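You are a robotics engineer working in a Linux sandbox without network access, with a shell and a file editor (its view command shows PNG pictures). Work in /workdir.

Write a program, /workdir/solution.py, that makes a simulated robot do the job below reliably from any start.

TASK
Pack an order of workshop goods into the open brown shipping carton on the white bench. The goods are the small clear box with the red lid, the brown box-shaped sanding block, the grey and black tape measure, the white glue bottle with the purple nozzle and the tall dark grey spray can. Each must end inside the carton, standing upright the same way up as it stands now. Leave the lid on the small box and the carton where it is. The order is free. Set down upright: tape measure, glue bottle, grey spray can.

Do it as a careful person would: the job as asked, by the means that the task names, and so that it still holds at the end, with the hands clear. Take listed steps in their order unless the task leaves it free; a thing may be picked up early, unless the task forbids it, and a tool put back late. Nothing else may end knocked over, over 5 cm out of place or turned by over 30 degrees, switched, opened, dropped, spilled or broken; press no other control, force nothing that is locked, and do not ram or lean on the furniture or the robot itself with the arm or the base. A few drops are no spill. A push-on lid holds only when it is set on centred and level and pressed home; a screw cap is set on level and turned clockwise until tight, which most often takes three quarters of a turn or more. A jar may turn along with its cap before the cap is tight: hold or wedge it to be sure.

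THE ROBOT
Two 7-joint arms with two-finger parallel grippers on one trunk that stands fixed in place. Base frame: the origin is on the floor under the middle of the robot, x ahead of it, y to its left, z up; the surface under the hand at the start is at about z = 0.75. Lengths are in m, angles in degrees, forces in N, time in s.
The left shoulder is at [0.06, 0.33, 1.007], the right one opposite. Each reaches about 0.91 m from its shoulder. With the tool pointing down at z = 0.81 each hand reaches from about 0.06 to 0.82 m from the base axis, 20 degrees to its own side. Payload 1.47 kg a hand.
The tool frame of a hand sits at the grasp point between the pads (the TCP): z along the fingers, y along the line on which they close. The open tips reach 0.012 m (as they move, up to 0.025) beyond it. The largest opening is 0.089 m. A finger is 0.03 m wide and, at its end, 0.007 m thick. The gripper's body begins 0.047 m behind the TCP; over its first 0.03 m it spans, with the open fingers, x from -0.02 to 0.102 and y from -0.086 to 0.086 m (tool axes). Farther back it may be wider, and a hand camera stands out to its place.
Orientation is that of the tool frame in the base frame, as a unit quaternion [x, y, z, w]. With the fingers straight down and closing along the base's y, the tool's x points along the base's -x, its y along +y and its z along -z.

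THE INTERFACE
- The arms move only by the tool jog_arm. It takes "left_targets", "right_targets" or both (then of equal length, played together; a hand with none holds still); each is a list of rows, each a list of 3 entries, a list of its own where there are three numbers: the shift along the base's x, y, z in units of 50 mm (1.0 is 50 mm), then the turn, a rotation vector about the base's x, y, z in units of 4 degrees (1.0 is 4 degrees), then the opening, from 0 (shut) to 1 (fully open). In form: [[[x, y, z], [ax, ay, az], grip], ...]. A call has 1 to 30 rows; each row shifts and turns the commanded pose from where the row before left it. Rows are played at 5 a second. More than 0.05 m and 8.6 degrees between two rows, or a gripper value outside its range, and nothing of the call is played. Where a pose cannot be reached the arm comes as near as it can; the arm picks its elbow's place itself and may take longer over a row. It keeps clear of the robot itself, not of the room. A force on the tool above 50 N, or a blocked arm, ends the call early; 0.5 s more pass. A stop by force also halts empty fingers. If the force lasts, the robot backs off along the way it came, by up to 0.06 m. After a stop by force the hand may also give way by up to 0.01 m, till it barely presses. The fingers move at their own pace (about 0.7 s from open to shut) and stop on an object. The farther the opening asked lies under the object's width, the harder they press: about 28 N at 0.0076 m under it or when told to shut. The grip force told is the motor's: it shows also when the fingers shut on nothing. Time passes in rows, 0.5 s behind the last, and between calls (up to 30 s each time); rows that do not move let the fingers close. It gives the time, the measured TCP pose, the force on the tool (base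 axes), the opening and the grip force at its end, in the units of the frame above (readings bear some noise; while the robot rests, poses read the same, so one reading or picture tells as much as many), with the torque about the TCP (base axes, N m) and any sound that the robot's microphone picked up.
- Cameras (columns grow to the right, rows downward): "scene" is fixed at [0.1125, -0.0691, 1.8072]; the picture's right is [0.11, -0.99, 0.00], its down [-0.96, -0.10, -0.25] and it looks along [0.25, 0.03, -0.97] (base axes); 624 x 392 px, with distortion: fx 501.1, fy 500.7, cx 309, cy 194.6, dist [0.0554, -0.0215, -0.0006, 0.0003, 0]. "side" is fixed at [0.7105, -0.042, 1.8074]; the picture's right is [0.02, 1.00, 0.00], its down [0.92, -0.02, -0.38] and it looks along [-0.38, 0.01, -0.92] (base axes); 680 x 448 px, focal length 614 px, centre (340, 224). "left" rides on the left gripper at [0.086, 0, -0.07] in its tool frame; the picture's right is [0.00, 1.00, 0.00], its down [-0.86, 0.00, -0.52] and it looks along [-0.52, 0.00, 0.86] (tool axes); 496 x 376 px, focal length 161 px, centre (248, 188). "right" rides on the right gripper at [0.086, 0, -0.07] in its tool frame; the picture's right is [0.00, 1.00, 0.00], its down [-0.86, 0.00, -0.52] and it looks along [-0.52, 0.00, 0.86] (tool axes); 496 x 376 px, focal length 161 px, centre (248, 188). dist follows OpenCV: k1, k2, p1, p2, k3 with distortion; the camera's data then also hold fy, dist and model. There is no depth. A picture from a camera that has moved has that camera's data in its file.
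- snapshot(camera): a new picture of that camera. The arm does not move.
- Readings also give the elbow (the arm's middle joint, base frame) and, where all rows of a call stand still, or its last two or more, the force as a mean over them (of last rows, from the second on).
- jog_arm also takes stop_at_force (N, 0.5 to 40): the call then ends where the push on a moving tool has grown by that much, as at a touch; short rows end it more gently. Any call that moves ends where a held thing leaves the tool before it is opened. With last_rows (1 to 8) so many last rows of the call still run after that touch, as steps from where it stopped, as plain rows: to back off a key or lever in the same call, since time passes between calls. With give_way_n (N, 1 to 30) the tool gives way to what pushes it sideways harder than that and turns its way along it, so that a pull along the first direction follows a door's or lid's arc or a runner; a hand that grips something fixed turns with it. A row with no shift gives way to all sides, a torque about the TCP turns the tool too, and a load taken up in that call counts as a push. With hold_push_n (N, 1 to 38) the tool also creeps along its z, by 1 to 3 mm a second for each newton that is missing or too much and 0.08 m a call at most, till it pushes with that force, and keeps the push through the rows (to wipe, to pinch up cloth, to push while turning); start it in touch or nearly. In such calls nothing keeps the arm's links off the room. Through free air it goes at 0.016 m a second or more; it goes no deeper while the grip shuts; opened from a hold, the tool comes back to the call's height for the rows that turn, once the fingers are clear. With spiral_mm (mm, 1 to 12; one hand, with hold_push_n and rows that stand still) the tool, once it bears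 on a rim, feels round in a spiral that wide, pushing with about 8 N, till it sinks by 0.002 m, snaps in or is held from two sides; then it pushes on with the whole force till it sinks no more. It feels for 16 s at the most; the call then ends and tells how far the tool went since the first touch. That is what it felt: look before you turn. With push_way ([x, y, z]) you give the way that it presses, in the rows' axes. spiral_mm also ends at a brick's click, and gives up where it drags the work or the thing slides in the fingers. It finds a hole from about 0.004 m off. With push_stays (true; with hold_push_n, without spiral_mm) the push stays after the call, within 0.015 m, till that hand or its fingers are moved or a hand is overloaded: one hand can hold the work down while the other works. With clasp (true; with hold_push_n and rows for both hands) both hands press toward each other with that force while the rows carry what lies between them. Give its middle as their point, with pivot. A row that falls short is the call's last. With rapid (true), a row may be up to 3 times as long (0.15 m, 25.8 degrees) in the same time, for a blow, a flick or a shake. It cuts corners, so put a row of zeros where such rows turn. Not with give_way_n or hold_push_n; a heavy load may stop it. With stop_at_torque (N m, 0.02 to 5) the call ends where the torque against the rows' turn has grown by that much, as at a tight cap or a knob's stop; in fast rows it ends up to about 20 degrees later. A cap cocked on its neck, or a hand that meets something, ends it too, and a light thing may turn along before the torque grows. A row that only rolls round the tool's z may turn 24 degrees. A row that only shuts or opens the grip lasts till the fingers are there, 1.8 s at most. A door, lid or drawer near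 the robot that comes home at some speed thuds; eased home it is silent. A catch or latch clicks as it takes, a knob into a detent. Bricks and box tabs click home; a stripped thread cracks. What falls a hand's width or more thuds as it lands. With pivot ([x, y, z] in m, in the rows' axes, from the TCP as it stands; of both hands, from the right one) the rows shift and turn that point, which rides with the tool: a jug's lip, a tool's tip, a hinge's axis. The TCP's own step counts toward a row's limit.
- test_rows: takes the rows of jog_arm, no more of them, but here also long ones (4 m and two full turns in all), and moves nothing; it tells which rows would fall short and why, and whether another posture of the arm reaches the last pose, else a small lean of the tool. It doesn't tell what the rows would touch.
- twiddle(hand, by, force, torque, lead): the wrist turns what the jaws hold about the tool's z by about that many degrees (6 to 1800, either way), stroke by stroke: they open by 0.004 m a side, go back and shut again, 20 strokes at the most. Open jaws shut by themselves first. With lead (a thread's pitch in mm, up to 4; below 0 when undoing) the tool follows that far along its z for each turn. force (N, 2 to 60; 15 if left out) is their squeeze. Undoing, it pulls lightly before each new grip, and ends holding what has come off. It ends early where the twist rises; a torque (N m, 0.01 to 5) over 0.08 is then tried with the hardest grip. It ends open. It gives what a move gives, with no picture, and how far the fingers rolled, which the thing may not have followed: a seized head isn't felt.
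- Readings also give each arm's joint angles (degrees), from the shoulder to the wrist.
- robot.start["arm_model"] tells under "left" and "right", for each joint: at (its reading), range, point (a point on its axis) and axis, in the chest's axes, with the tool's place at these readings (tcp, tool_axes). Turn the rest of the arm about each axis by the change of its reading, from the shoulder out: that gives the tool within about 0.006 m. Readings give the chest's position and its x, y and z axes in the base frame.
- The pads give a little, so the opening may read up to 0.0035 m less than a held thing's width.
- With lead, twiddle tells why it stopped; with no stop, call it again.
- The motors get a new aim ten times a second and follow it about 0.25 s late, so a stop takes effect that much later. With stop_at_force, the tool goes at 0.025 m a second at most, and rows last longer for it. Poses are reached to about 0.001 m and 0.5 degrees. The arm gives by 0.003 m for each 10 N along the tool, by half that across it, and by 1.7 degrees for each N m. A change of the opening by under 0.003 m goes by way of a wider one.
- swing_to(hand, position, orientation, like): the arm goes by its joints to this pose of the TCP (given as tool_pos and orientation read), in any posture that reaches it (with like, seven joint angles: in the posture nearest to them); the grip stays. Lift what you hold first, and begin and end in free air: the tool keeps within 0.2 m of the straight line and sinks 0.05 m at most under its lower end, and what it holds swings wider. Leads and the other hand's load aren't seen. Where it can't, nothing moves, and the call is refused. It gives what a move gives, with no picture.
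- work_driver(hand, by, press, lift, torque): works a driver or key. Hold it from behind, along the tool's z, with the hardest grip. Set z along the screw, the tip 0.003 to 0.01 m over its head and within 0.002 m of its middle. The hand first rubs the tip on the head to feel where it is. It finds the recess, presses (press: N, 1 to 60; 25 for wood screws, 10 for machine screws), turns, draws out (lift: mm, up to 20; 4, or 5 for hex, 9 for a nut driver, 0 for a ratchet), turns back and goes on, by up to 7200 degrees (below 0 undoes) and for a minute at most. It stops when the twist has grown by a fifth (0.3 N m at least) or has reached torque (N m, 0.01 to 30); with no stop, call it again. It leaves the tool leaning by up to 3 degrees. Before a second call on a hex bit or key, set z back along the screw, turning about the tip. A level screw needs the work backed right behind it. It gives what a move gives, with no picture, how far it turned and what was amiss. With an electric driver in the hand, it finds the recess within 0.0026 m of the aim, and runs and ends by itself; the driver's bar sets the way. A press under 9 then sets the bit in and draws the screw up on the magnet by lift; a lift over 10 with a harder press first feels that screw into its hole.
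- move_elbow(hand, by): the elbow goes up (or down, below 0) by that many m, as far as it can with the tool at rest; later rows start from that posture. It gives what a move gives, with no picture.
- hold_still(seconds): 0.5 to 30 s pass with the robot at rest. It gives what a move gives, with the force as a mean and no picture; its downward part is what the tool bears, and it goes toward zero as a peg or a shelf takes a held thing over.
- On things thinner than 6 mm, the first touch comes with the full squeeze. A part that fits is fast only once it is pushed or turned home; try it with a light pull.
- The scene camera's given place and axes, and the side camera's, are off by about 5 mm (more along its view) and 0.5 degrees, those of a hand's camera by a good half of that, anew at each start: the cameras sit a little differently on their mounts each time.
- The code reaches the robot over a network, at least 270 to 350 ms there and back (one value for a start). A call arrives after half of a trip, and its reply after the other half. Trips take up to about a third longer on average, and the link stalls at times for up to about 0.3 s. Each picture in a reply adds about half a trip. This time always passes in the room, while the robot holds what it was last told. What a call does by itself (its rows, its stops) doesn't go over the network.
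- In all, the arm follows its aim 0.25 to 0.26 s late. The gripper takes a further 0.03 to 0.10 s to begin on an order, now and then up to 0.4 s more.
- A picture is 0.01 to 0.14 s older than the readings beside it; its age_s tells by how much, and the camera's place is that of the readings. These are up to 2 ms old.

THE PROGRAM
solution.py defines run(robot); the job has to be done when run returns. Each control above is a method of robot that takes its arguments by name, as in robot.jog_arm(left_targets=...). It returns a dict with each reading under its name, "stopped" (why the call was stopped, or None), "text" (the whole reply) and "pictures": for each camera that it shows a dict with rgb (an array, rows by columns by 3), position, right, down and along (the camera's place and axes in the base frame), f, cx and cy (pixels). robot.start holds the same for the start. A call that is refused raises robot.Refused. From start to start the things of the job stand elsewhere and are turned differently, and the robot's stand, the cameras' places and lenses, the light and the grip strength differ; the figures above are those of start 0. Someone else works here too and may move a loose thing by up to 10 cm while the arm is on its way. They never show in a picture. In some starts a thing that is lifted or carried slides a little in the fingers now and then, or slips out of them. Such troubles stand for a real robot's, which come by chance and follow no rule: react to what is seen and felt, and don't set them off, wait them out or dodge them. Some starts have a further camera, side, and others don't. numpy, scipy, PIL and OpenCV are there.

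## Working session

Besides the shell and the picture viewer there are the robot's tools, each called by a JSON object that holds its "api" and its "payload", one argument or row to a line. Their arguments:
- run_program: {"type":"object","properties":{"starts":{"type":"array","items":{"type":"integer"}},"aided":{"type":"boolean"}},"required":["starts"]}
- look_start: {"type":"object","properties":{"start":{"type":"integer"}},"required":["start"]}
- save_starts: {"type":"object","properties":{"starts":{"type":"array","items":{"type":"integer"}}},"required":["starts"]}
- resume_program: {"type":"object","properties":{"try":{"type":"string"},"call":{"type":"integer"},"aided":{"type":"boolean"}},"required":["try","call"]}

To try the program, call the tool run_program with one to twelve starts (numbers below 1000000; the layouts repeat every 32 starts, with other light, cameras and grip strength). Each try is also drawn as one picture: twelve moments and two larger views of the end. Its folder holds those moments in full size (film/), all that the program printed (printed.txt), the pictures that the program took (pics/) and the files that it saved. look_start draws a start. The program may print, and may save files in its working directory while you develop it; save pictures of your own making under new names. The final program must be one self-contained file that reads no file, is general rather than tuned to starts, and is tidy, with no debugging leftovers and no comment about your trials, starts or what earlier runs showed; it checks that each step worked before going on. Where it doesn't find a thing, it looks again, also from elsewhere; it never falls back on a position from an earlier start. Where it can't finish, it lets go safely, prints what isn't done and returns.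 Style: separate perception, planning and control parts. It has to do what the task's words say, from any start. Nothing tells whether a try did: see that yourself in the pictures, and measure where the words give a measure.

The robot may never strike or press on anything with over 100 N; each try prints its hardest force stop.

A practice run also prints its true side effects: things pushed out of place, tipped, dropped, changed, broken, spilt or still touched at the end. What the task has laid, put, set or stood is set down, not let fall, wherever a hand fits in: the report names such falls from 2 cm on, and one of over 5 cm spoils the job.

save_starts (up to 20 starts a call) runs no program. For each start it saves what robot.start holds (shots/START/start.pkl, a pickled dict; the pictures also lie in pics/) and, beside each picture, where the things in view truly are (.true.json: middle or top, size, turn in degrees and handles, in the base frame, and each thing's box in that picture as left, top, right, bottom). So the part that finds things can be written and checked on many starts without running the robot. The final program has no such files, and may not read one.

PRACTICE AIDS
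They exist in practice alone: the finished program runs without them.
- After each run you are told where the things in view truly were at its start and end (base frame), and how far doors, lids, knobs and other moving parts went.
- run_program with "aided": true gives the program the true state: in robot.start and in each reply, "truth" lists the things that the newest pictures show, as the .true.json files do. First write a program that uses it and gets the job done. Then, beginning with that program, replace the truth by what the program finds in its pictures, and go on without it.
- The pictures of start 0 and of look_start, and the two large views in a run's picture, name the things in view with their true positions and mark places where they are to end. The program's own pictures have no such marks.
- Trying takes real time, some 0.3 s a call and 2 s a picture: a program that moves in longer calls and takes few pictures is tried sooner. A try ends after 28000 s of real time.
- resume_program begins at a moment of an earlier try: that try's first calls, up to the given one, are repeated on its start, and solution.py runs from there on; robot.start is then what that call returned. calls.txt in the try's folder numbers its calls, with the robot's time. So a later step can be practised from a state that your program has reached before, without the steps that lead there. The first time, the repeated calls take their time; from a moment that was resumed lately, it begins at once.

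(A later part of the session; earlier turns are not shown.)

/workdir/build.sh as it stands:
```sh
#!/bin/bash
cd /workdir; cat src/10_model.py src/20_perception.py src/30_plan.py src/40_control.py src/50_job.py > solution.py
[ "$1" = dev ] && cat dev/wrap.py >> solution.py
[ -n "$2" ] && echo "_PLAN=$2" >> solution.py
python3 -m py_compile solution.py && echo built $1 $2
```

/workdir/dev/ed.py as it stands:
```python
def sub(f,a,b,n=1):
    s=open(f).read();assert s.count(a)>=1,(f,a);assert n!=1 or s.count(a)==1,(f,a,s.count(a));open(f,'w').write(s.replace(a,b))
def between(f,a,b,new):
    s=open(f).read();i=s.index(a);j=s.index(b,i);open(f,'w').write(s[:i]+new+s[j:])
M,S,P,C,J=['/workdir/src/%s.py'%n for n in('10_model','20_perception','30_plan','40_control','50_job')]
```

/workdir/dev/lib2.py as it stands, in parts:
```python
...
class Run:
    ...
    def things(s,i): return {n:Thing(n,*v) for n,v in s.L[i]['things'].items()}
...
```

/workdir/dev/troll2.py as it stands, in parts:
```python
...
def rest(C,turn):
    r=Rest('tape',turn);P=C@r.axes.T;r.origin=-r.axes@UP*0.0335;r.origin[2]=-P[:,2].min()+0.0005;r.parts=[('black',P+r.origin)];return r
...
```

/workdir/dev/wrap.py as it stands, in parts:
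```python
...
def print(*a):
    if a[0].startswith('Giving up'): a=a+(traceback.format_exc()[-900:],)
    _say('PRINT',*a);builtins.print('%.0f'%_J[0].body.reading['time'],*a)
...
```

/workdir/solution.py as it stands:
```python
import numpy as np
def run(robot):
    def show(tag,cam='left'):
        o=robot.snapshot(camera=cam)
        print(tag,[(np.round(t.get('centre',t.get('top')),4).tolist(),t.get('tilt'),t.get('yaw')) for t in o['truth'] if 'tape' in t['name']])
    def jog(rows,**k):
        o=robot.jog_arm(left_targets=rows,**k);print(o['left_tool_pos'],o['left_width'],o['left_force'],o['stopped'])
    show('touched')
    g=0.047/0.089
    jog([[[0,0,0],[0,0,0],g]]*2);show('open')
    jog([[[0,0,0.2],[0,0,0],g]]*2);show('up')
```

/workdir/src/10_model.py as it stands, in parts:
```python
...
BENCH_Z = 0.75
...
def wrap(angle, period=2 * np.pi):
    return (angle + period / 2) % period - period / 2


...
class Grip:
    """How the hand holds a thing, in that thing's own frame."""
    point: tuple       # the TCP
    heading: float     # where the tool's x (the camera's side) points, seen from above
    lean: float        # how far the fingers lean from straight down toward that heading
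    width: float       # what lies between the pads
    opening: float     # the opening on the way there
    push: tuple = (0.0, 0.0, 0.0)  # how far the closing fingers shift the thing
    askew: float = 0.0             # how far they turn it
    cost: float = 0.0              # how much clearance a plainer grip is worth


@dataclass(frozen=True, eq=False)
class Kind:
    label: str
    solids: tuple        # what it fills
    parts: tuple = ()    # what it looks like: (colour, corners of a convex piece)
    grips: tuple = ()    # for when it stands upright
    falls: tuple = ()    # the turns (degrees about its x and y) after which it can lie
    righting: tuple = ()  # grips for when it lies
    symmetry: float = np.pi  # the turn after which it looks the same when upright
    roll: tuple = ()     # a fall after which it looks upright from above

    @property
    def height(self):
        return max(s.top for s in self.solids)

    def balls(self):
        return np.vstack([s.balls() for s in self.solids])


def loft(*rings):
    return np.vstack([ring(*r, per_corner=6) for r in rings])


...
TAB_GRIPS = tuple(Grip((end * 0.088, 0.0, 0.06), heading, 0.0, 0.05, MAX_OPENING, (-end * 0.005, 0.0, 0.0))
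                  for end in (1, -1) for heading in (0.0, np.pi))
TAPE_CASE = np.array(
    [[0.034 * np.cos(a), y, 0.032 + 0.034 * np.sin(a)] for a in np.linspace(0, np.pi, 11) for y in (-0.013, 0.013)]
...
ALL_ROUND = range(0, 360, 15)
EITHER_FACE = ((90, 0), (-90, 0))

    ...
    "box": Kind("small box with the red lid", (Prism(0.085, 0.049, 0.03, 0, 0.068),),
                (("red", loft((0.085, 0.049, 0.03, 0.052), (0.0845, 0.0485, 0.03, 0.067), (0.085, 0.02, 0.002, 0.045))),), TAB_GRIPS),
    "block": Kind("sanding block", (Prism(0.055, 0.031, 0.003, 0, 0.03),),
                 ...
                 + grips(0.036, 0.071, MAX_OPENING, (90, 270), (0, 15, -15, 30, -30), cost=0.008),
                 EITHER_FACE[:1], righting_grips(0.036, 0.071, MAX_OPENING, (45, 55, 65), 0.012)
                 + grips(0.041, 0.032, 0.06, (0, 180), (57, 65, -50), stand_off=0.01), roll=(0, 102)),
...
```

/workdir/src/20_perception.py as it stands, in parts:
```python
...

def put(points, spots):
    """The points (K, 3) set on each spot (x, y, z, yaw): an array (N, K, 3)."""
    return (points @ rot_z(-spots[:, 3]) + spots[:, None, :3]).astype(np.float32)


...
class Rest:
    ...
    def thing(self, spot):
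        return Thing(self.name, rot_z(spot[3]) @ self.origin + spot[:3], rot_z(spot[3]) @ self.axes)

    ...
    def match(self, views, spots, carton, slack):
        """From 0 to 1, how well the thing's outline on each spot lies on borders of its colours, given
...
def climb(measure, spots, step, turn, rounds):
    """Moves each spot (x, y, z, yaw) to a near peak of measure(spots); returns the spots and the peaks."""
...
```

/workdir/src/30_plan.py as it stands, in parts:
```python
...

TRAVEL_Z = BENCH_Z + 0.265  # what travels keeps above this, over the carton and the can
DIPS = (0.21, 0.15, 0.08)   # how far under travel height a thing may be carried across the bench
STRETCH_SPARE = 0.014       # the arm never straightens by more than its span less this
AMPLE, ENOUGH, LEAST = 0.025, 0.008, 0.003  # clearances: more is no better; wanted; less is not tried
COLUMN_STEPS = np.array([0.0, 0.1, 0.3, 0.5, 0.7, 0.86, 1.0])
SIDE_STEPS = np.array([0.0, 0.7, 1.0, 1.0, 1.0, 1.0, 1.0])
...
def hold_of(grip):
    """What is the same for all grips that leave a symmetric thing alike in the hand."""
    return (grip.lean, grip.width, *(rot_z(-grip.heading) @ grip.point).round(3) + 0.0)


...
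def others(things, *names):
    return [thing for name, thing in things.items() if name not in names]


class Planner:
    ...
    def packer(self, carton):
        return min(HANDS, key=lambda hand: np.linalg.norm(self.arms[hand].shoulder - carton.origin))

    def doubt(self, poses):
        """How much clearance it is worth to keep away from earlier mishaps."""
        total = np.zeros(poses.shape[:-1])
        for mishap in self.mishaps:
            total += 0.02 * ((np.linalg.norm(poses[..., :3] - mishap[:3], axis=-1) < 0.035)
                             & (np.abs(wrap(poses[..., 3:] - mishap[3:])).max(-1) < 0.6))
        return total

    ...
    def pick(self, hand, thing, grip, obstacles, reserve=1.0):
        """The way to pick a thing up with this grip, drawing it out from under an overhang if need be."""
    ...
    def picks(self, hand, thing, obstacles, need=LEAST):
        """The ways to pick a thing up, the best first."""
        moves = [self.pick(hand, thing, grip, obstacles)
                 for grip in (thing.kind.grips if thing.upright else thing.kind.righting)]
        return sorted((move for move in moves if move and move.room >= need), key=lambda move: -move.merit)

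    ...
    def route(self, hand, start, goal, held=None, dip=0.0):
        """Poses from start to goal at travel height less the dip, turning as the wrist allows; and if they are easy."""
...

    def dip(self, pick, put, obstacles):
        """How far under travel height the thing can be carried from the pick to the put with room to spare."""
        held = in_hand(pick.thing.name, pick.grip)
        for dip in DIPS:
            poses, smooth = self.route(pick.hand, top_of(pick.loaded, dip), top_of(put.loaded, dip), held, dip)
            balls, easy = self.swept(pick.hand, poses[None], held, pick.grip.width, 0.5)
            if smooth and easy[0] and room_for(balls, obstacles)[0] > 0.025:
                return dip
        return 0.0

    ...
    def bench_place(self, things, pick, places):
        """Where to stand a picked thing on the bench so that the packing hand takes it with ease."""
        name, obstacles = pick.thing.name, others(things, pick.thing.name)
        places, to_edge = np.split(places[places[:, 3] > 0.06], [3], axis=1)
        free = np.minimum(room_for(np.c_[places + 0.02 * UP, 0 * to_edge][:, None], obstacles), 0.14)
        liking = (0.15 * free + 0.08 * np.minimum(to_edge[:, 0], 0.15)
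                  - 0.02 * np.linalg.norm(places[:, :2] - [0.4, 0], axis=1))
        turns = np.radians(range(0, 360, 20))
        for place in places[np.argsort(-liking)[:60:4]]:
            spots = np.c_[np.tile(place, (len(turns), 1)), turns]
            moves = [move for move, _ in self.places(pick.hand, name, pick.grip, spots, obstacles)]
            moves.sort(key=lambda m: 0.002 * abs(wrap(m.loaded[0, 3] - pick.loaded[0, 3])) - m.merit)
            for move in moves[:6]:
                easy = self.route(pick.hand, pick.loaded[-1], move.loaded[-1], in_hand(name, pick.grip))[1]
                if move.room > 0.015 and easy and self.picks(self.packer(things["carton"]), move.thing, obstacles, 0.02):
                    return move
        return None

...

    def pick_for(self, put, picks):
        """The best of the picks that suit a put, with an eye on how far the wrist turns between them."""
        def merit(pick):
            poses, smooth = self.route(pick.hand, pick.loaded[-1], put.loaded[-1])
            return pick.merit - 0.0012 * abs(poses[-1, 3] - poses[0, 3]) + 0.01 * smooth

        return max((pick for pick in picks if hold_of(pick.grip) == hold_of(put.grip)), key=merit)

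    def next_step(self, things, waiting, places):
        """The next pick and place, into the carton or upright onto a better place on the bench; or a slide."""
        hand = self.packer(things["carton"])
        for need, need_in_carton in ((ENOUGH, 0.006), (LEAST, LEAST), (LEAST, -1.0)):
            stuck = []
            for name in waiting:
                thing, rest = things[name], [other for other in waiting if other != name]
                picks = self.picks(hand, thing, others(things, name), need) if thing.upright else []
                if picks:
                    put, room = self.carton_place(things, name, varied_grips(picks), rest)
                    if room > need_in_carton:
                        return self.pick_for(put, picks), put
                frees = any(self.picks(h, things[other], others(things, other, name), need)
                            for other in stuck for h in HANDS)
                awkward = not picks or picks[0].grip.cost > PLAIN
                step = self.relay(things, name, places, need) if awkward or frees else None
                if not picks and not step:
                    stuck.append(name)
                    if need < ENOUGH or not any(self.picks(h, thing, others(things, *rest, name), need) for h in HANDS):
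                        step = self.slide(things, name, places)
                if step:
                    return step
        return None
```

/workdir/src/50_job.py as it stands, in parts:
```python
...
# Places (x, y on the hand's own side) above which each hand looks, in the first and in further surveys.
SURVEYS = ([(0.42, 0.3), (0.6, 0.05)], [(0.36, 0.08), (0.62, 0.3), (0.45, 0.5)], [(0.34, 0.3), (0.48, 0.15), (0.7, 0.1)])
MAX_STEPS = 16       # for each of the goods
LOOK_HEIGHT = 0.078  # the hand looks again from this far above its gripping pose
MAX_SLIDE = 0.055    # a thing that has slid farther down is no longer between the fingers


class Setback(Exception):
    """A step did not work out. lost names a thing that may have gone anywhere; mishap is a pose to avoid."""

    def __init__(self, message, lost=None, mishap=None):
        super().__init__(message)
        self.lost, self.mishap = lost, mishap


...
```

```bash
cd /workdir && cp -r src tmp/src_024 && cat > tmp/e1.py <<'EOF'
exec(open('dev/ed.py').read())
sub(M,'EITHER_FACE = ((90, 0), (-90, 0))','ON_ITS_SIDE = ((90, 0),)')
sub(M,'EITHER_FACE[:1]','ON_ITS_SIDE',3)
sub(M,'''                (("red", loft((0.085, 0.049, 0.03, 0.052), (0.0845, 0.0485, 0.03, 0.067), (0.085, 0.02, 0.002, 0.045))),), TAB_GRIPS),''','''                (("red", BOX_LID),), TAB_GRIPS),''')
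sub(M,'TAPE_CASE = np.array(','BOX_LID = loft((0.085, 0.049, 0.03, 0.052), (0.0845, 0.0485, 0.03, 0.067), (0.085, 0.02, 0.002, 0.045))\nTAPE_CASE = np.array(')
between(M,'    point: tuple       # the TCP','\n\n@dataclass(frozen=True, eq=False)\nclass Kind','''    point: tuple  # the TCP
    heading: float  # where the tool's x (the camera's side) points, seen from above
    lean: float  # how far the fingers lean from straight down toward that heading
    width: float  # what lies between the pads
    opening: float  # the opening on the way there
    push: tuple = (0.0, 0.0, 0.0)  # how far the closing fingers shift the thing
    askew: float = 0.0  # how far they turn it
    cost: float = 0.0  # how much clearance a plainer grip is worth
''')
between(M,'    solids: tuple        # what it fills','\n    @property\n    def height','''    solids: tuple  # what it fills
    parts: tuple = ()  # what it looks like: (colour, corners of a convex piece)
    grips: tuple = ()  # for when it stands upright
    falls: tuple = ()  # the turns (degrees about its x and y) after which it can lie
    righting: tuple = ()  # grips for when it lies
    symmetry: float = np.pi  # the turn after which it looks the same when upright
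    roll: tuple = ()  # a fall after which it looks upright from above
''')
s=open(S).read().replace('def put(points','def on_spots(points');import re
s=re.sub(r'(?<![A-Za-z_])put\(','on_spots(',s);open(S,'w').write(s)
sub(P,'''            moves.sort(key=lambda m: 0.002 * abs(wrap(m.loaded[0, 3] - pick.loaded[0, 3])) - m.merit)
''','''            moves.sort(key=lambda move: self.carry_cost(pick, move) - move.merit)
''')
between(P,'    def pick_for(self','    def next_step','''    def pick_for(self, put, picks):
        """The best of the picks that suit a put."""
        suited = [pick for pick in picks if hold_of(pick.grip) == hold_of(put.grip)]
        return max(suited, key=lambda pick: pick.merit - self.carry_cost(pick, put))

''')
sub(P,'''    def dip(self, pick, put, obstacles):''','''    def carry_cost(self, pick, put):
        """How much clearance it is worth to spare the wrist its turn, and any strain, between a pick and a put."""
        poses, smooth = self.route(pick.hand, pick.loaded[-1], put.loaded[-1])
        return 0.0012 * abs(poses[-1, 3] - poses[0, 3]) + 0.01 * (not smooth)

    def dip(self, pick, put, obstacles):''')
between(P,'TRAVEL_Z = BENCH_Z','COLUMN_STEPS','''TRAVEL_Z = BENCH_Z + 0.265  # what travels keeps above this, over the carton and the can
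DIPS = (0.21, 0.15, 0.08)  # how far under travel height a thing may be carried across the bench
STRETCH_SPARE = 0.014  # the arm never straightens by more than its span less this
AMPLE, ENOUGH, LEAST = 0.025, 0.008, 0.003  # clearances: more is no better; wanted; less is not tried
''')
between(J,'SURVEYS = ','\n\nclass Setback','''SURVEYS = ([(0.42, 0.3), (0.6, 0.05)],
           [(0.36, 0.08), (0.62, 0.3), (0.45, 0.5)],
           [(0.34, 0.3), (0.48, 0.15), (0.7, 0.1)])
MAX_STEPS = 16  # for each of the goods
LOOK_HEIGHT = 0.078  # the hand looks again from this far above its gripping pose
MAX_SLIDE = 0.055  # a thing that has slid farther down is no longer between the fingers
''')
EOF
python3 tmp/e1.py && ./build.sh && awk 'length>120{print FILENAME": "FNR": "$0}' src/*; python3 -m pyflakes solution.py 2>&1 | head
```

```text
built
src/20_perception.py: 324:         spots, values = climb(lambda s: rest.match(views, s, carton, slack)[0], spots, 0.6 * slack, 15 * slack * turns, 5)
src/30_plan.py: 315:         cone = np.concatenate([thing.middle + shares * sight[:, None], 0.03 * (1 - shares) + 0 * sight[:, None, :1]], -1)
src/30_plan.py: 358:                 if move.room > 0.015 and easy and self.picks(self.packer(things["carton"]), move.thing, obstacles, 0.02):
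src/30_plan.py: 384:             merits = np.where(easy & (rooms > 0.005), rooms - 0.2 * ahead - 0.004 * np.abs(lean) - self.doubt(poses), -1)
python3.13: No module named pyflakes
```

```bash
cd /workdir && cat > tmp/e2.py <<'EOF'
exec(open('dev/ed.py').read())
sub(S,'''        spots, values = climb(lambda s: rest.match(views, s, carton, slack)[0], spots, 0.6 * slack, 15 * slack * turns, 5)
''','''        step, turn = 0.6 * slack, 15 * slack * turns
        spots, values = climb(lambda s: rest.match(views, s, carton, slack)[0], spots, step, turn, 5)
''')
sub(P,'''        cone = np.concatenate([thing.middle + shares * sight[:, None], 0.03 * (1 - shares) + 0 * sight[:, None, :1]], -1)
''','''        cone = np.dstack([thing.middle + shares * sight[:, None], np.tile(0.03 * (1 - shares.T), (len(sight), 1))])
''')
sub(P,'''                if move.room > 0.015 and easy and self.picks(self.packer(things["carton"]), move.thing, obstacles, 0.02):
''','''                if move.room > 0.015 and easy and self.picks(packer, move.thing, obstacles, 0.02):
''')
sub(P,'''        name, obstacles = pick.thing.name, others(things, pick.thing.name)
        places, to_edge''','''        name, obstacles, packer = pick.thing.name, others(things, pick.thing.name), self.packer(things["carton"])
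        places, to_edge''')
sub(P,'''            merits = np.where(easy & (rooms > 0.005), rooms - 0.2 * ahead - 0.004 * np.abs(lean) - self.doubt(poses), -1)
''','''            costs = 0.2 * ahead + 0.004 * np.abs(lean) + self.doubt(poses)
            merits = np.where(easy & (rooms > 0.005), rooms - costs, -1)
''')
EOF
python3 tmp/e2.py && ./build.sh && awk 'length>120{print FILENAME": "FNR": "$0}' src/*
cat > dev/unused.py <<'EOF'
import ast,re,collections
s=open('solution.py').read();t=ast.parse(s)
names=[]
for n in ast.walk(t):
    if isinstance(n,(ast.FunctionDef,ast.ClassDef)): names.append(n.name)
for n in t.body:
    if isinstance(n,ast.Assign):
        for x in ast.walk(n.targets[0]):
            if isinstance(x,ast.Name): names.append(x.id)
    if isinstance(n,(ast.Import,ast.ImportFrom)):
        names+=[a.asname or a.name for a in n.names]
use=collections.Counter()
for n in ast.walk(t):
    if isinstance(n,ast.Name) and isinstance(n.ctx,ast.Load): use[n.id]+=1
    if isinstance(n,ast.Attribute): use[n.attr]+=1
print('unused',[n for n in set(names) if not use[n] and not n.startswith('__')])
for f in ast.walk(t):
    if isinstance(f,ast.FunctionDef):
        st={x.id for x in ast.walk(f) if isinstance(x,ast.Name) and isinstance(x.ctx,ast.Store)}|{a.arg for a in f.args.args}
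        ld={x.id for x in ast.walk(f) if isinstance(x,ast.Name) and isinstance(x.ctx,ast.Load)}
        u=st-ld-{'_','self','cls'}
        if u: print(f.name,u)
EOF
python3 dev/unused.py; sed -n 1,40p dev/tplan.py
```

```text
built
unused []
import pickle,json,glob,time,sys
for f in ('10_model','20_perception','30_plan'): exec(open(f'/workdir/src/{f}.py').read())
NM={'peg box':'box','sanding block':'block','tape measure':'tape','glue bottle':'glue','grey primer can':'can','carton':'carton','lid':'box','measuring jug':'jug','latex dish':'dish'}
def truth(s):
    W={}
    for f in glob.glob(f'/workdir/shots/{s}/pics/*.true.json'):
        for t in json.load(open(f))['things']:
            if t['name'] in NM:
                c=t.get('centre',t.get('top'));W[NM[t['name']]]=standing(NM[t['name']],c[0],c[1],0.75,np.radians(t['yaw']))
    if 'jug' in W: W['jug']=replace(W['jug'],origin=W['jug'].origin+[-.013,.007,0])
    return W
PL=grid((0.31,-0.36,.75),(0.55,0.40,.75),0.02);PL=np.c_[PL,PL[:,0]-0.265]
def sim(P,W,limit=9):
    out=[]
    for i in range(limit):
        wait=[n for n in GOODS if not(W[n].upright and lies_in(W['carton'],W[n].origin))]
        if not wait: return out
        t=P.next_step(W,wait,PL)
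        if not t: return out+['STUCK']
        if isinstance(t,Slide):
            sh=(t.last[0]-t.first[0])[:3];n=t.thing.name;out.append('SLIDE %s %s lean %.0f'%(n,sh[:2].round(3),np.degrees(t.first[0,4])));W[n]=replace(t.thing,origin=t.thing.origin+sh);continue
        pk,put=t;n=pk.thing.name
        r=room_for(P.swept(put.hand,put.loaded[None],in_hand(n,put.grip),release_opening(put.grip))[0],others(W,n))[0]
        ok=P.route(pk.hand,pk.loaded[-1],put.loaded[-1],in_hand(n,pk.grip))[1]
        out.append('%s%s%s(%.0f,%.0f,%d°)%s'%(n,'' if pk.hand=='right' else '/L','' if lies_in(W['carton'],put.thing.origin) else '>bench',pk.room*1000,r*1000,round(np.degrees(pk.grip.lean))+(1000 if n=='glue' and pk.grip.point[2]==0.1 else 0)*np.sign(pk.grip.lean),'' if ok else '!route'));W[n]=put.thing
    return out+['LOOP']
def planner(s): st=pickle.load(open(f'/workdir/shots/{s}/start.pkl','rb'));return Planner({h:ArmModel(st,h) for h in HANDS})
if __name__=='__main__':
  for s in sys.argv[1:]:
    t0=time.time();print(s,*sim(planner(s),truth(s)),'%.0fs'%(time.time()-t0),flush=True)
```

```bash
cd /workdir && ./build.sh dev
```

```text
built dev
```

{"api": "run_program", "payload": {
  "starts": [42,44,45,49,56,19,23,30],
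  "aided": true
}}

```text
start 42: the program ran to its end; ended at 1084 s after 346 calls; force stops 0; side effects: carton was pushed out of place; picture: runs/025_start42/film.png
truly, at the start (base frame, m): peg box middle [0.35, -0.29, 0.78], turned -90.0 degrees; carton top [0.662, -0.17, 0.756], turned 94.0 degrees; sanding block middle [0.368, -0.011, 0.765], turned -88.0 degrees; tape measure middle [0.471, 0.16, 0.783], turned 73.0 degrees; glue bottle middle [0.398, 0.318, 0.837], turned 165.0 degrees; grey primer can middle [0.461, 0.033, 0.857], turned -142.0 degrees; lid middle [0.35, -0.29, 0.809], turned -90.0 degrees; open cardboard box middle [0.665, -0.168, 0.86], turned 94.0 degrees; tiny coir wisp middle [0.266, -0.398, 0.754]
truly, at the end (base frame, m): peg box middle [0.866, -0.081, 0.786], turned -78.0 degrees; carton top [0.85, -0.158, 0.756], turned 116.0 degrees; sanding block middle [0.432, -0.084, 0.765], turned -100.0 degrees; tape measure middle [0.417, -0.271, 0.783], turned -120.0 degrees; glue bottle middle [0.864, -0.207, 0.843], turned 95.0 degrees; grey primer can middle [0.78, -0.124, 0.863], turned -153.0 degrees; narrow coir offcut middle [0.305, -0.632, 0.753], its own corners [[0.263, -0.627, 0.753], [0.275, -0.659, 0.753], [0.343, -0.635, 0.753], [0.339, -0.608, 0.753]], 100% lying open; pointed coir offcut middle [0.267, -0.632, 0.751], its own corners [[0.189, -0.634, 0.751], [0.189, -0.64, 0.751], [0.347, -0.633, 0.751], [0.342, -0.604, 0.751]], 100% lying open; coir fluff middle [0.237, -0.733, 0.758]; shaggy coir mat middle [0.367, -0.718, 0.751], its own corners [[0.171, -0.682, 0.748], [0.179, -0.755, 0.749], [0.558, -0.761, 0.752], [0.563, -0.676, 0.752]], 100% lying open; pale coir ply middle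 [0.415, -0.479, 0.752], its own corners [[0.246, -0.415, 0.752], [0.249, -0.514, 0.752], [0.582, -0.576, 0.752], [0.587, -0.393, 0.752]], 100% lying open; long coir sheet middle [0.425, -0.479, 0.751], its own corners [[0.226, -0.414, 0.751], [0.228, -0.514, 0.751], [0.622, -0.576, 0.751], [0.629, -0.396, 0.751]], 100% lying open; tiny coir wisp middle [0.266, -0.398, 0.754]
281 Looking again: the sanding block is at another place now.
310 Looking again: the sanding block is no longer between the fingers.
323 Looking again: the sanding block is at another place now.
584 Looking again: the spray can slipped out of the fingers.
649 Looking again: the sanding block slipped out of the fingers.
915 Looking again: the glue bottle is not seen standing where it was put.
1084 Not standing in the carton: sanding block, tape measure.

start 44: the program ran to its end; ended at 404 s after 122 calls; force stops 0; side effects: none; picture: runs/025_start44/film.png
truly, at the start (base frame, m): peg box middle [0.35, -0.34, 0.78], turned -90.0 degrees; carton top [0.65, -0.225, 0.756], turned 93.0 degrees; sanding block middle [0.35, -0.16, 0.765], turned -90.0 degrees; tape measure middle [0.397, -0.062, 0.783], turned -166.0 degrees; glue bottle middle [0.491, 0.297, 0.837], turned 62.0 degrees; grey primer can middle [0.383, 0.173, 0.857], turned -85.0 degrees; lid middle [0.35, -0.34, 0.809], turned -90.0 degrees; open cardboard box middle [0.653, -0.223, 0.86], turned 93.0 degrees; tiny coir wisp middle [0.266, -0.448, 0.754]; pale coir ply middle [0.415, -0.529, 0.752], its own corners [[0.246, -0.465, 0.752], [0.249, -0.564, 0.752], [0.582, -0.626, 0.752], [0.587, -0.443, 0.752]], 100% lying open; long coir sheet middle [0.425, -0.529, 0.751], its own corners [[0.226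, -0.464, 0.751], [0.228, -0.564, 0.751], [0.622, -0.626, 0.751], [0.629, -0.446, 0.751]], 100% lying open; measuring jug middle [0.685, 0.24, 0.822], turned -30.0 degrees
truly, at the end (base frame, m): peg box middle [0.605, -0.291, 0.786], turned 78.0 degrees; carton top [0.65, -0.225, 0.756], turned 93.0 degrees; sanding block middle [0.687, -0.146, 0.771], turned -132.0 degrees; tape measure middle [0.713, -0.29, 0.789], turned 168.0 degrees; glue bottle middle [0.717, -0.24, 0.843], turned -2.0 degrees; grey primer can middle [0.584, -0.15, 0.863], turned -81.0 degrees; narrow coir offcut middle [0.305, -0.682, 0.753], its own corners [[0.263, -0.677, 0.753], [0.275, -0.709, 0.753], [0.343, -0.685, 0.753], [0.339, -0.658, 0.753]], 100% lying open; pointed coir offcut middle [0.267, -0.682, 0.751], its own corners [[0.189, -0.684, 0.751], [0.189, -0.69, 0.751], [0.347, -0.683, 0.751], [0.342, -0.654, 0.751]], 100% lying open; pale coir ply middle [0.415, -0.529, 0.752], its own corners [[0.246, -0.465, 0.752], [0.249, -0.564, 0.752], [0.582, -0.626, 0.752], [0.587, -0.443, 0.752]], 100% lying open; tiny coir wisp middle [0.266, -0.448, 0.754]; long coir sheet middle [0.425, -0.529, 0.751], its own corners [[0.226, -0.464, 0.751], [0.228, -0.564, 0.751], [0.622, -0.626, 0.751], [0.629, -0.446, 0.751]], 100% lying open; coir fluff middle [0.237, -0.783, 0.758]; shaggy coir mat middle [0.367, -0.768, 0.751], its own corners [[0.171, -0.732, 0.748], [0.178, -0.805, 0.749], [0.558, -0.811, 0.752], [0.563, -0.726, 0.752]], 100% lying open
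403 All goods stand in the carton.

start 45: the program ran to its end; ended at 418 s after 142 calls; force stops 0; side effects: none; picture: runs/025_start45/film.png
truly, at the start (base frame, m): peg box middle [0.35, -0.34, 0.78], turned -90.0 degrees; carton top [0.664, -0.208, 0.756], turned -19.0 degrees; sanding block middle [0.36, -0.085, 0.765], turned -170.0 degrees; tape measure middle [0.343, 0.048, 0.783], turned -143.0 degrees; glue bottle middle [0.365, 0.32, 0.837], turned 110.0 degrees; grey primer can middle [0.522, 0.081, 0.857], turned 67.0 degrees; lid middle [0.35, -0.34, 0.809], turned -90.0 degrees; open cardboard box middle [0.665, -0.211, 0.86], turned -19.0 degrees; tiny coir wisp middle [0.266, -0.448, 0.754]; pale coir ply middle [0.415, -0.529, 0.752], its own corners [[0.246, -0.465, 0.752], [0.249, -0.564, 0.752], [0.582, -0.626, 0.752], [0.587, -0.443, 0.752]], 100% lying open; long coir sheet middle [0.425, -0.529, 0.751], its own corners [[0.226, -0.464, 0.751], [0.228, -0.564, 0.751], [0.622, -0.626, 0.751], [0.629, -0.446, 0.751]], 100% lying open; measuring jug middle [0.685, 0.24, 0.822], turned -30.0 degrees
truly, at the end (base frame, m): peg box middle [0.741, -0.183, 0.786], turned 176.0 degrees; carton top [0.664, -0.208, 0.756], turned -19.0 degrees; sanding block middle [0.584, -0.225, 0.771], turned -154.0 degrees; tape measure middle [0.711, -0.289, 0.789], turned -94.0 degrees; glue bottle middle [0.66, -0.278, 0.843], turned -69.0 degrees; grey primer can middle [0.611, -0.124, 0.863], turned 77.0 degrees; narrow coir offcut middle [0.305, -0.682, 0.753], its own corners [[0.263, -0.677, 0.753], [0.275, -0.709, 0.753], [0.343, -0.685, 0.753], [0.339, -0.658, 0.753]], 100% lying open; pointed coir offcut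 middle [0.267, -0.682, 0.751], its own corners [[0.189, -0.684, 0.751], [0.189, -0.69, 0.751], [0.347, -0.683, 0.751], [0.342, -0.654, 0.751]], 100% lying open; pale coir ply middle [0.415, -0.529, 0.752], its own corners [[0.246, -0.465, 0.752], [0.249, -0.564, 0.752], [0.582, -0.626, 0.752], [0.587, -0.443, 0.752]], 100% lying open; tiny coir wisp middle [0.266, -0.448, 0.754]; long coir sheet middle [0.425, -0.529, 0.751], its own corners [[0.226, -0.464, 0.751], [0.228, -0.564, 0.751], [0.622, -0.626, 0.751], [0.629, -0.446, 0.751]], 100% lying open; coir fluff middle [0.237, -0.783, 0.758]; shaggy coir mat middle [0.367, -0.768, 0.751], its own corners [[0.171, -0.732, 0.748], [0.178, -0.805, 0.749], [0.558, -0.811, 0.752], [0.563, -0.726, 0.752]], 100% lying open
330 Looking again: the spray can slipped out of the fingers.
418 All goods stand in the carton.

start 49: the program ran to its end; ended at 809 s after 284 calls; force stops 0; side effects: none; picture: runs/025_start49/film.png
truly, at the start (base frame, m): peg box middle [0.35, -0.34, 0.78], turned -90.0 degrees; carton top [0.719, -0.228, 0.756], turned 158.0 degrees; sanding block middle [0.409, -0.181, 0.765], turned 106.0 degrees; tape measure middle [0.373, -0.069, 0.783], turned 145.0 degrees; glue bottle middle [0.466, 0.357, 0.837], turned -58.0 degrees; grey primer can middle [0.455, 0.113, 0.857], turned 40.0 degrees; lid middle [0.35, -0.34, 0.809], turned -90.0 degrees; measuring jug middle [0.685, 0.24, 0.822], turned -30.0 degrees; latex dish middle [0.7, 0.065, 0.775], turned -90.0 degrees; tiny coir wisp middle [0.266, -0.448, 0.754]; open cardboard box middle [0.718, -0.225, 0.86], turned 158.0 degrees; pale coir ply middle [0.415, -0.529, 0.752], its own corners [[0.246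, -0.465, 0.752], [0.249, -0.564, 0.752], [0.582, -0.626, 0.752], [0.587, -0.443, 0.752]], 100% lying open; long coir sheet middle [0.425, -0.529, 0.751], its own corners [[0.226, -0.464, 0.751], [0.228, -0.564, 0.751], [0.622, -0.626, 0.751], [0.629, -0.446, 0.751]], 100% lying open
truly, at the end (base frame, m): carton top [0.719, -0.228, 0.756], turned 158.0 degrees; sanding block middle [0.642, -0.177, 0.771], turned 173.0 degrees; tape measure middle [0.651, -0.265, 0.789], turned 83.0 degrees; glue bottle middle [0.793, -0.308, 0.843], turned -118.0 degrees; grey primer can middle [0.713, -0.292, 0.863], turned 32.0 degrees; narrow coir offcut middle [0.305, -0.682, 0.753], its own corners [[0.263, -0.677, 0.753], [0.275, -0.709, 0.753], [0.343, -0.685, 0.753], [0.339, -0.658, 0.753]], 100% lying open; pointed coir offcut middle [0.267, -0.682, 0.751], its own corners [[0.189, -0.684, 0.751], [0.189, -0.69, 0.751], [0.347, -0.683, 0.751], [0.342, -0.654, 0.751]], 100% lying open; tiny coir wisp middle [0.266, -0.448, 0.754]; pale coir ply middle [0.415, -0.529, 0.752], its own corners [[0.246, -0.465, 0.752], [0.249, -0.564, 0.752], [0.582, -0.626, 0.752], [0.587, -0.443, 0.752]], 100% lying open; long coir sheet middle [0.425, -0.529, 0.751], its own corners [[0.226, -0.464, 0.751], [0.228, -0.564, 0.751], [0.622, -0.626, 0.751], [0.629, -0.446, 0.751]], 100% lying open; coir fluff middle [0.237, -0.783, 0.758]; shaggy coir mat middle [0.367, -0.768, 0.751], its own corners [[0.171, -0.732, 0.748], [0.178, -0.805, 0.749], [0.558, -0.811, 0.752], [0.563, -0.726, 0.752]], 100% lying open
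219 Looking again: the tape measure slipped out of the fingers.
301 Looking again: the tape measure slipped out of the fingers.
389 Looking again: the tape measure is at another place now.
544 Looking again: the glue bottle slipped out of the fingers.
598 Looking again: the glue bottle slipped out of the fingers.
652 Looking again: the glue bottle slipped out of the fingers.
809 All goods stand in the carton.

start 56: the simulator could not run this start; take another

start 19: the program ran to its end; ended at 370 s after 120 calls; force stops 0; side effects: none; picture: runs/025_start19/film.png
truly, at the start (base frame, m): peg box middle [0.35, -0.34, 0.78], turned -90.0 degrees; carton top [0.642, -0.2, 0.756], turned -177.0 degrees; sanding block middle [0.354, -0.183, 0.765], turned -164.0 degrees; tape measure middle [0.324, -0.024, 0.783], turned 141.0 degrees; glue bottle middle [0.345, 0.363, 0.837], turned 128.0 degrees; grey primer can middle [0.321, 0.097, 0.857], turned 51.0 degrees; lid middle [0.35, -0.34, 0.809], turned -90.0 degrees; open cardboard box middle [0.64, -0.197, 0.86], turned -177.0 degrees; tiny coir wisp middle [0.266, -0.448, 0.754]; measuring jug middle [0.685, 0.24, 0.822], turned -30.0 degrees; latex dish middle [0.7, 0.065, 0.775], turned -90.0 degrees; pale coir ply middle [0.415, -0.529, 0.752], its own corners [[0.246, -0.465, 0.752], [0.249, -0.564, 0.752], [0.582, -0.626, 0.752], [0.587, -0.443, 0.752]], 100% lying open; long coir sheet middle [0.425, -0.529, 0.751], its own corners [[0.226, -0.464, 0.751], [0.228, -0.564, 0.751], [0.622, -0.626, 0.751], [0.629, -0.446, 0.751]], 100% lying open
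truly, at the end (base frame, m): peg box middle [0.59, -0.159, 0.786], turned -12.0 degrees; carton top [0.642, -0.2, 0.756], turned -177.0 degrees; sanding block middle [0.736, -0.225, 0.771], turned 152.0 degrees; tape measure middle [0.579, -0.263, 0.789], turned 78.0 degrees; glue bottle middle [0.737, -0.139, 0.843], turned 71.0 degrees; grey primer can middle [0.649, -0.276, 0.863], turned 53.0 degrees; narrow coir offcut middle [0.305, -0.682, 0.753], its own corners [[0.263, -0.677, 0.753], [0.275, -0.709, 0.753], [0.343, -0.685, 0.753], [0.339, -0.658, 0.753]], 100% lying open; pointed coir offcut middle [0.267, -0.682, 0.751], its own corners [[0.189, -0.684, 0.751], [0.189, -0.69, 0.751], [0.347, -0.683, 0.751], [0.342, -0.654, 0.751]], 100% lying open; pale coir ply middle [0.415, -0.529, 0.752], its own corners [[0.246, -0.465, 0.752], [0.249, -0.564, 0.752], [0.582, -0.626, 0.752], [0.587, -0.443, 0.752]], 100% lying open; tiny coir wisp middle [0.266, -0.448, 0.754]; long coir sheet middle [0.425, -0.529, 0.751], its own corners [[0.226, -0.464, 0.751], [0.228, -0.564, 0.751], [0.622, -0.626, 0.751], [0.629, -0.446, 0.751]], 100% lying open; coir fluff middle [0.237, -0.783, 0.758]; shaggy coir mat middle [0.367, -0.768, 0.751], its own corners [[0.171, -0.732, 0.748], [0.178, -0.805, 0.749], [0.558, -0.811, 0.752], [0.563, -0.726, 0.752]], 100% lying open
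370 All goods stand in the carton.

start 23: the program ran to its end; ended at 411 s after 132 calls; force stops 0; side effects: none; picture: runs/025_start23/film.png
truly, at the start (base frame, m): carton top [0.62, -0.201, 0.756], turned -90.0 degrees; sanding block middle [0.395, -0.25, 0.765], turned -179.0 degrees; tape measure middle [0.329, -0.04, 0.783], turned 81.0 degrees; glue bottle middle [0.511, 0.325, 0.837], turned -160.0 degrees; grey primer can middle [0.367, 0.043, 0.857], turned -4.0 degrees; lid middle [0.35, -0.39, 0.809], turned -90.0 degrees; open cardboard box middle [0.617, -0.204, 0.86], turned -90.0 degrees; measuring jug middle [0.685, 0.19, 0.822], turned -30.0 degrees; latex dish middle [0.7, 0.016, 0.775], turned -90.0 degrees; long coir sheet middle [0.425, -0.579, 0.751], its own corners [[0.226, -0.514, 0.751], [0.228, -0.614, 0.751], [0.622, -0.676, 0.751], [0.629, -0.496, 0.751]], 100% lying open; pale coir ply middle [0.415, -0.579, 0.752], its own corners [[0.246, -0.515, 0.752], [0.249, -0.614, 0.752], [0.582, -0.676, 0.752], [0.587, -0.493, 0.752]], 100% lying open; tiny coir wisp middle [0.266, -0.498, 0.754]
truly, at the end (base frame, m): peg box middle [0.658, -0.15, 0.786], turned -105.0 degrees; carton top [0.62, -0.201, 0.756], turned -90.0 degrees; sanding block middle [0.591, -0.292, 0.771], turned 120.0 degrees; tape measure middle [0.562, -0.12, 0.789], turned 150.0 degrees; glue bottle middle [0.689, -0.303, 0.843], turned 145.0 degrees; grey primer can middle [0.545, -0.187, 0.863], turned -4.0 degrees; tiny coir wisp middle [0.266, -0.498, 0.754]; narrow coir offcut middle [0.305, -0.732, 0.753], its own corners [[0.263, -0.727, 0.753], [0.275, -0.759, 0.753], [0.343, -0.735, 0.753], [0.339, -0.708,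 0.753]], 100% lying open; pale coir ply middle [0.415, -0.579, 0.752], its own corners [[0.246, -0.515, 0.752], [0.249, -0.614, 0.752], [0.582, -0.676, 0.752], [0.587, -0.493, 0.752]], 100% lying open; pointed coir offcut middle [0.267, -0.732, 0.751], its own corners [[0.189, -0.734, 0.751], [0.189, -0.74, 0.751], [0.347, -0.733, 0.751], [0.342, -0.704, 0.751]], 100% lying open; long coir sheet middle [0.425, -0.579, 0.751], its own corners [[0.226, -0.514, 0.751], [0.228, -0.614, 0.751], [0.622, -0.676, 0.751], [0.629, -0.496, 0.751]], 100% lying open
161 Looking again: the hand was stopped on its way to the sanding block.
170 Looking again: the sanding block is at another place now.
411 All goods stand in the carton.

start 30: the program ran to its end; ended at 363 s after 118 calls; force stops 0; side effects: none; picture: runs/025_start30/film.png
truly, at the start (base frame, m): peg box middle [0.35, -0.29, 0.78], turned -90.0 degrees; carton top [0.686, -0.166, 0.756], turned 75.0 degrees; sanding block middle [0.359, -0.129, 0.765], turned 19.0 degrees; tape measure middle [0.318, 0.002, 0.783], turned 64.0 degrees; glue bottle middle [0.495, 0.205, 0.837], turned 175.0 degrees; grey primer can middle [0.425, 0.05, 0.857], turned -21.0 degrees; lid middle [0.35, -0.29, 0.809], turned -90.0 degrees; measuring jug middle [0.685, 0.29, 0.822], turned -30.0 degrees; tiny coir wisp middle [0.266, -0.398, 0.754]; latex dish middle [0.7, 0.115, 0.775], turned -90.0 degrees; pale coir ply middle [0.415, -0.479, 0.752], its own corners [[0.246, -0.415, 0.752], [0.249, -0.514, 0.752], [0.582, -0.576, 0.752], [0.587, -0.393, 0.752]], 100% lying open; long coir sheet middle [0.425, -0.479, 0.751], its own corners [[0.226, -0.414, 0.751], [0.228, -0.514, 0.751], [0.622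, -0.576, 0.751], [0.629, -0.396, 0.751]], 100% lying open; open cardboard box middle [0.689, -0.165, 0.86], turned 75.0 degrees
truly, at the end (base frame, m): peg box middle [0.752, -0.117, 0.786], turned -120.0 degrees; carton top [0.686, -0.166, 0.756], turned 75.0 degrees; sanding block middle [0.684, -0.257, 0.771], turned 60.0 degrees; tape measure middle [0.62, -0.2, 0.789], turned 150.0 degrees; glue bottle middle [0.66, -0.06, 0.843], turned -74.0 degrees; grey primer can middle [0.636, -0.136, 0.863], turned -21.0 degrees; narrow coir offcut middle [0.305, -0.632, 0.753], its own corners [[0.263, -0.627, 0.753], [0.275, -0.659, 0.753], [0.343, -0.635, 0.753], [0.339, -0.608, 0.753]], 100% lying open; pointed coir offcut middle [0.267, -0.632, 0.751], its own corners [[0.189, -0.634, 0.751], [0.189, -0.64, 0.751], [0.347, -0.633, 0.751], [0.342, -0.604, 0.751]], 100% lying open; coir fluff middle [0.237, -0.733, 0.758]; shaggy coir mat middle [0.367, -0.718, 0.751], its own corners [[0.171, -0.682, 0.748], [0.178, -0.755, 0.749], [0.558, -0.761, 0.752], [0.563, -0.676, 0.752]], 100% lying open; pale coir ply middle [0.415, -0.479, 0.752], its own corners [[0.246, -0.415, 0.752], [0.249, -0.514, 0.752], [0.582, -0.576, 0.752], [0.587, -0.393, 0.752]], 100% lying open; long coir sheet middle [0.425, -0.479, 0.751], its own corners [[0.226, -0.414, 0.751], [0.228, -0.514, 0.751], [0.622, -0.576, 0.751], [0.629, -0.396, 0.751]], 100% lying open; tiny coir wisp middle [0.266, -0.398, 0.754]
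362 All goods stand in the carton.
```

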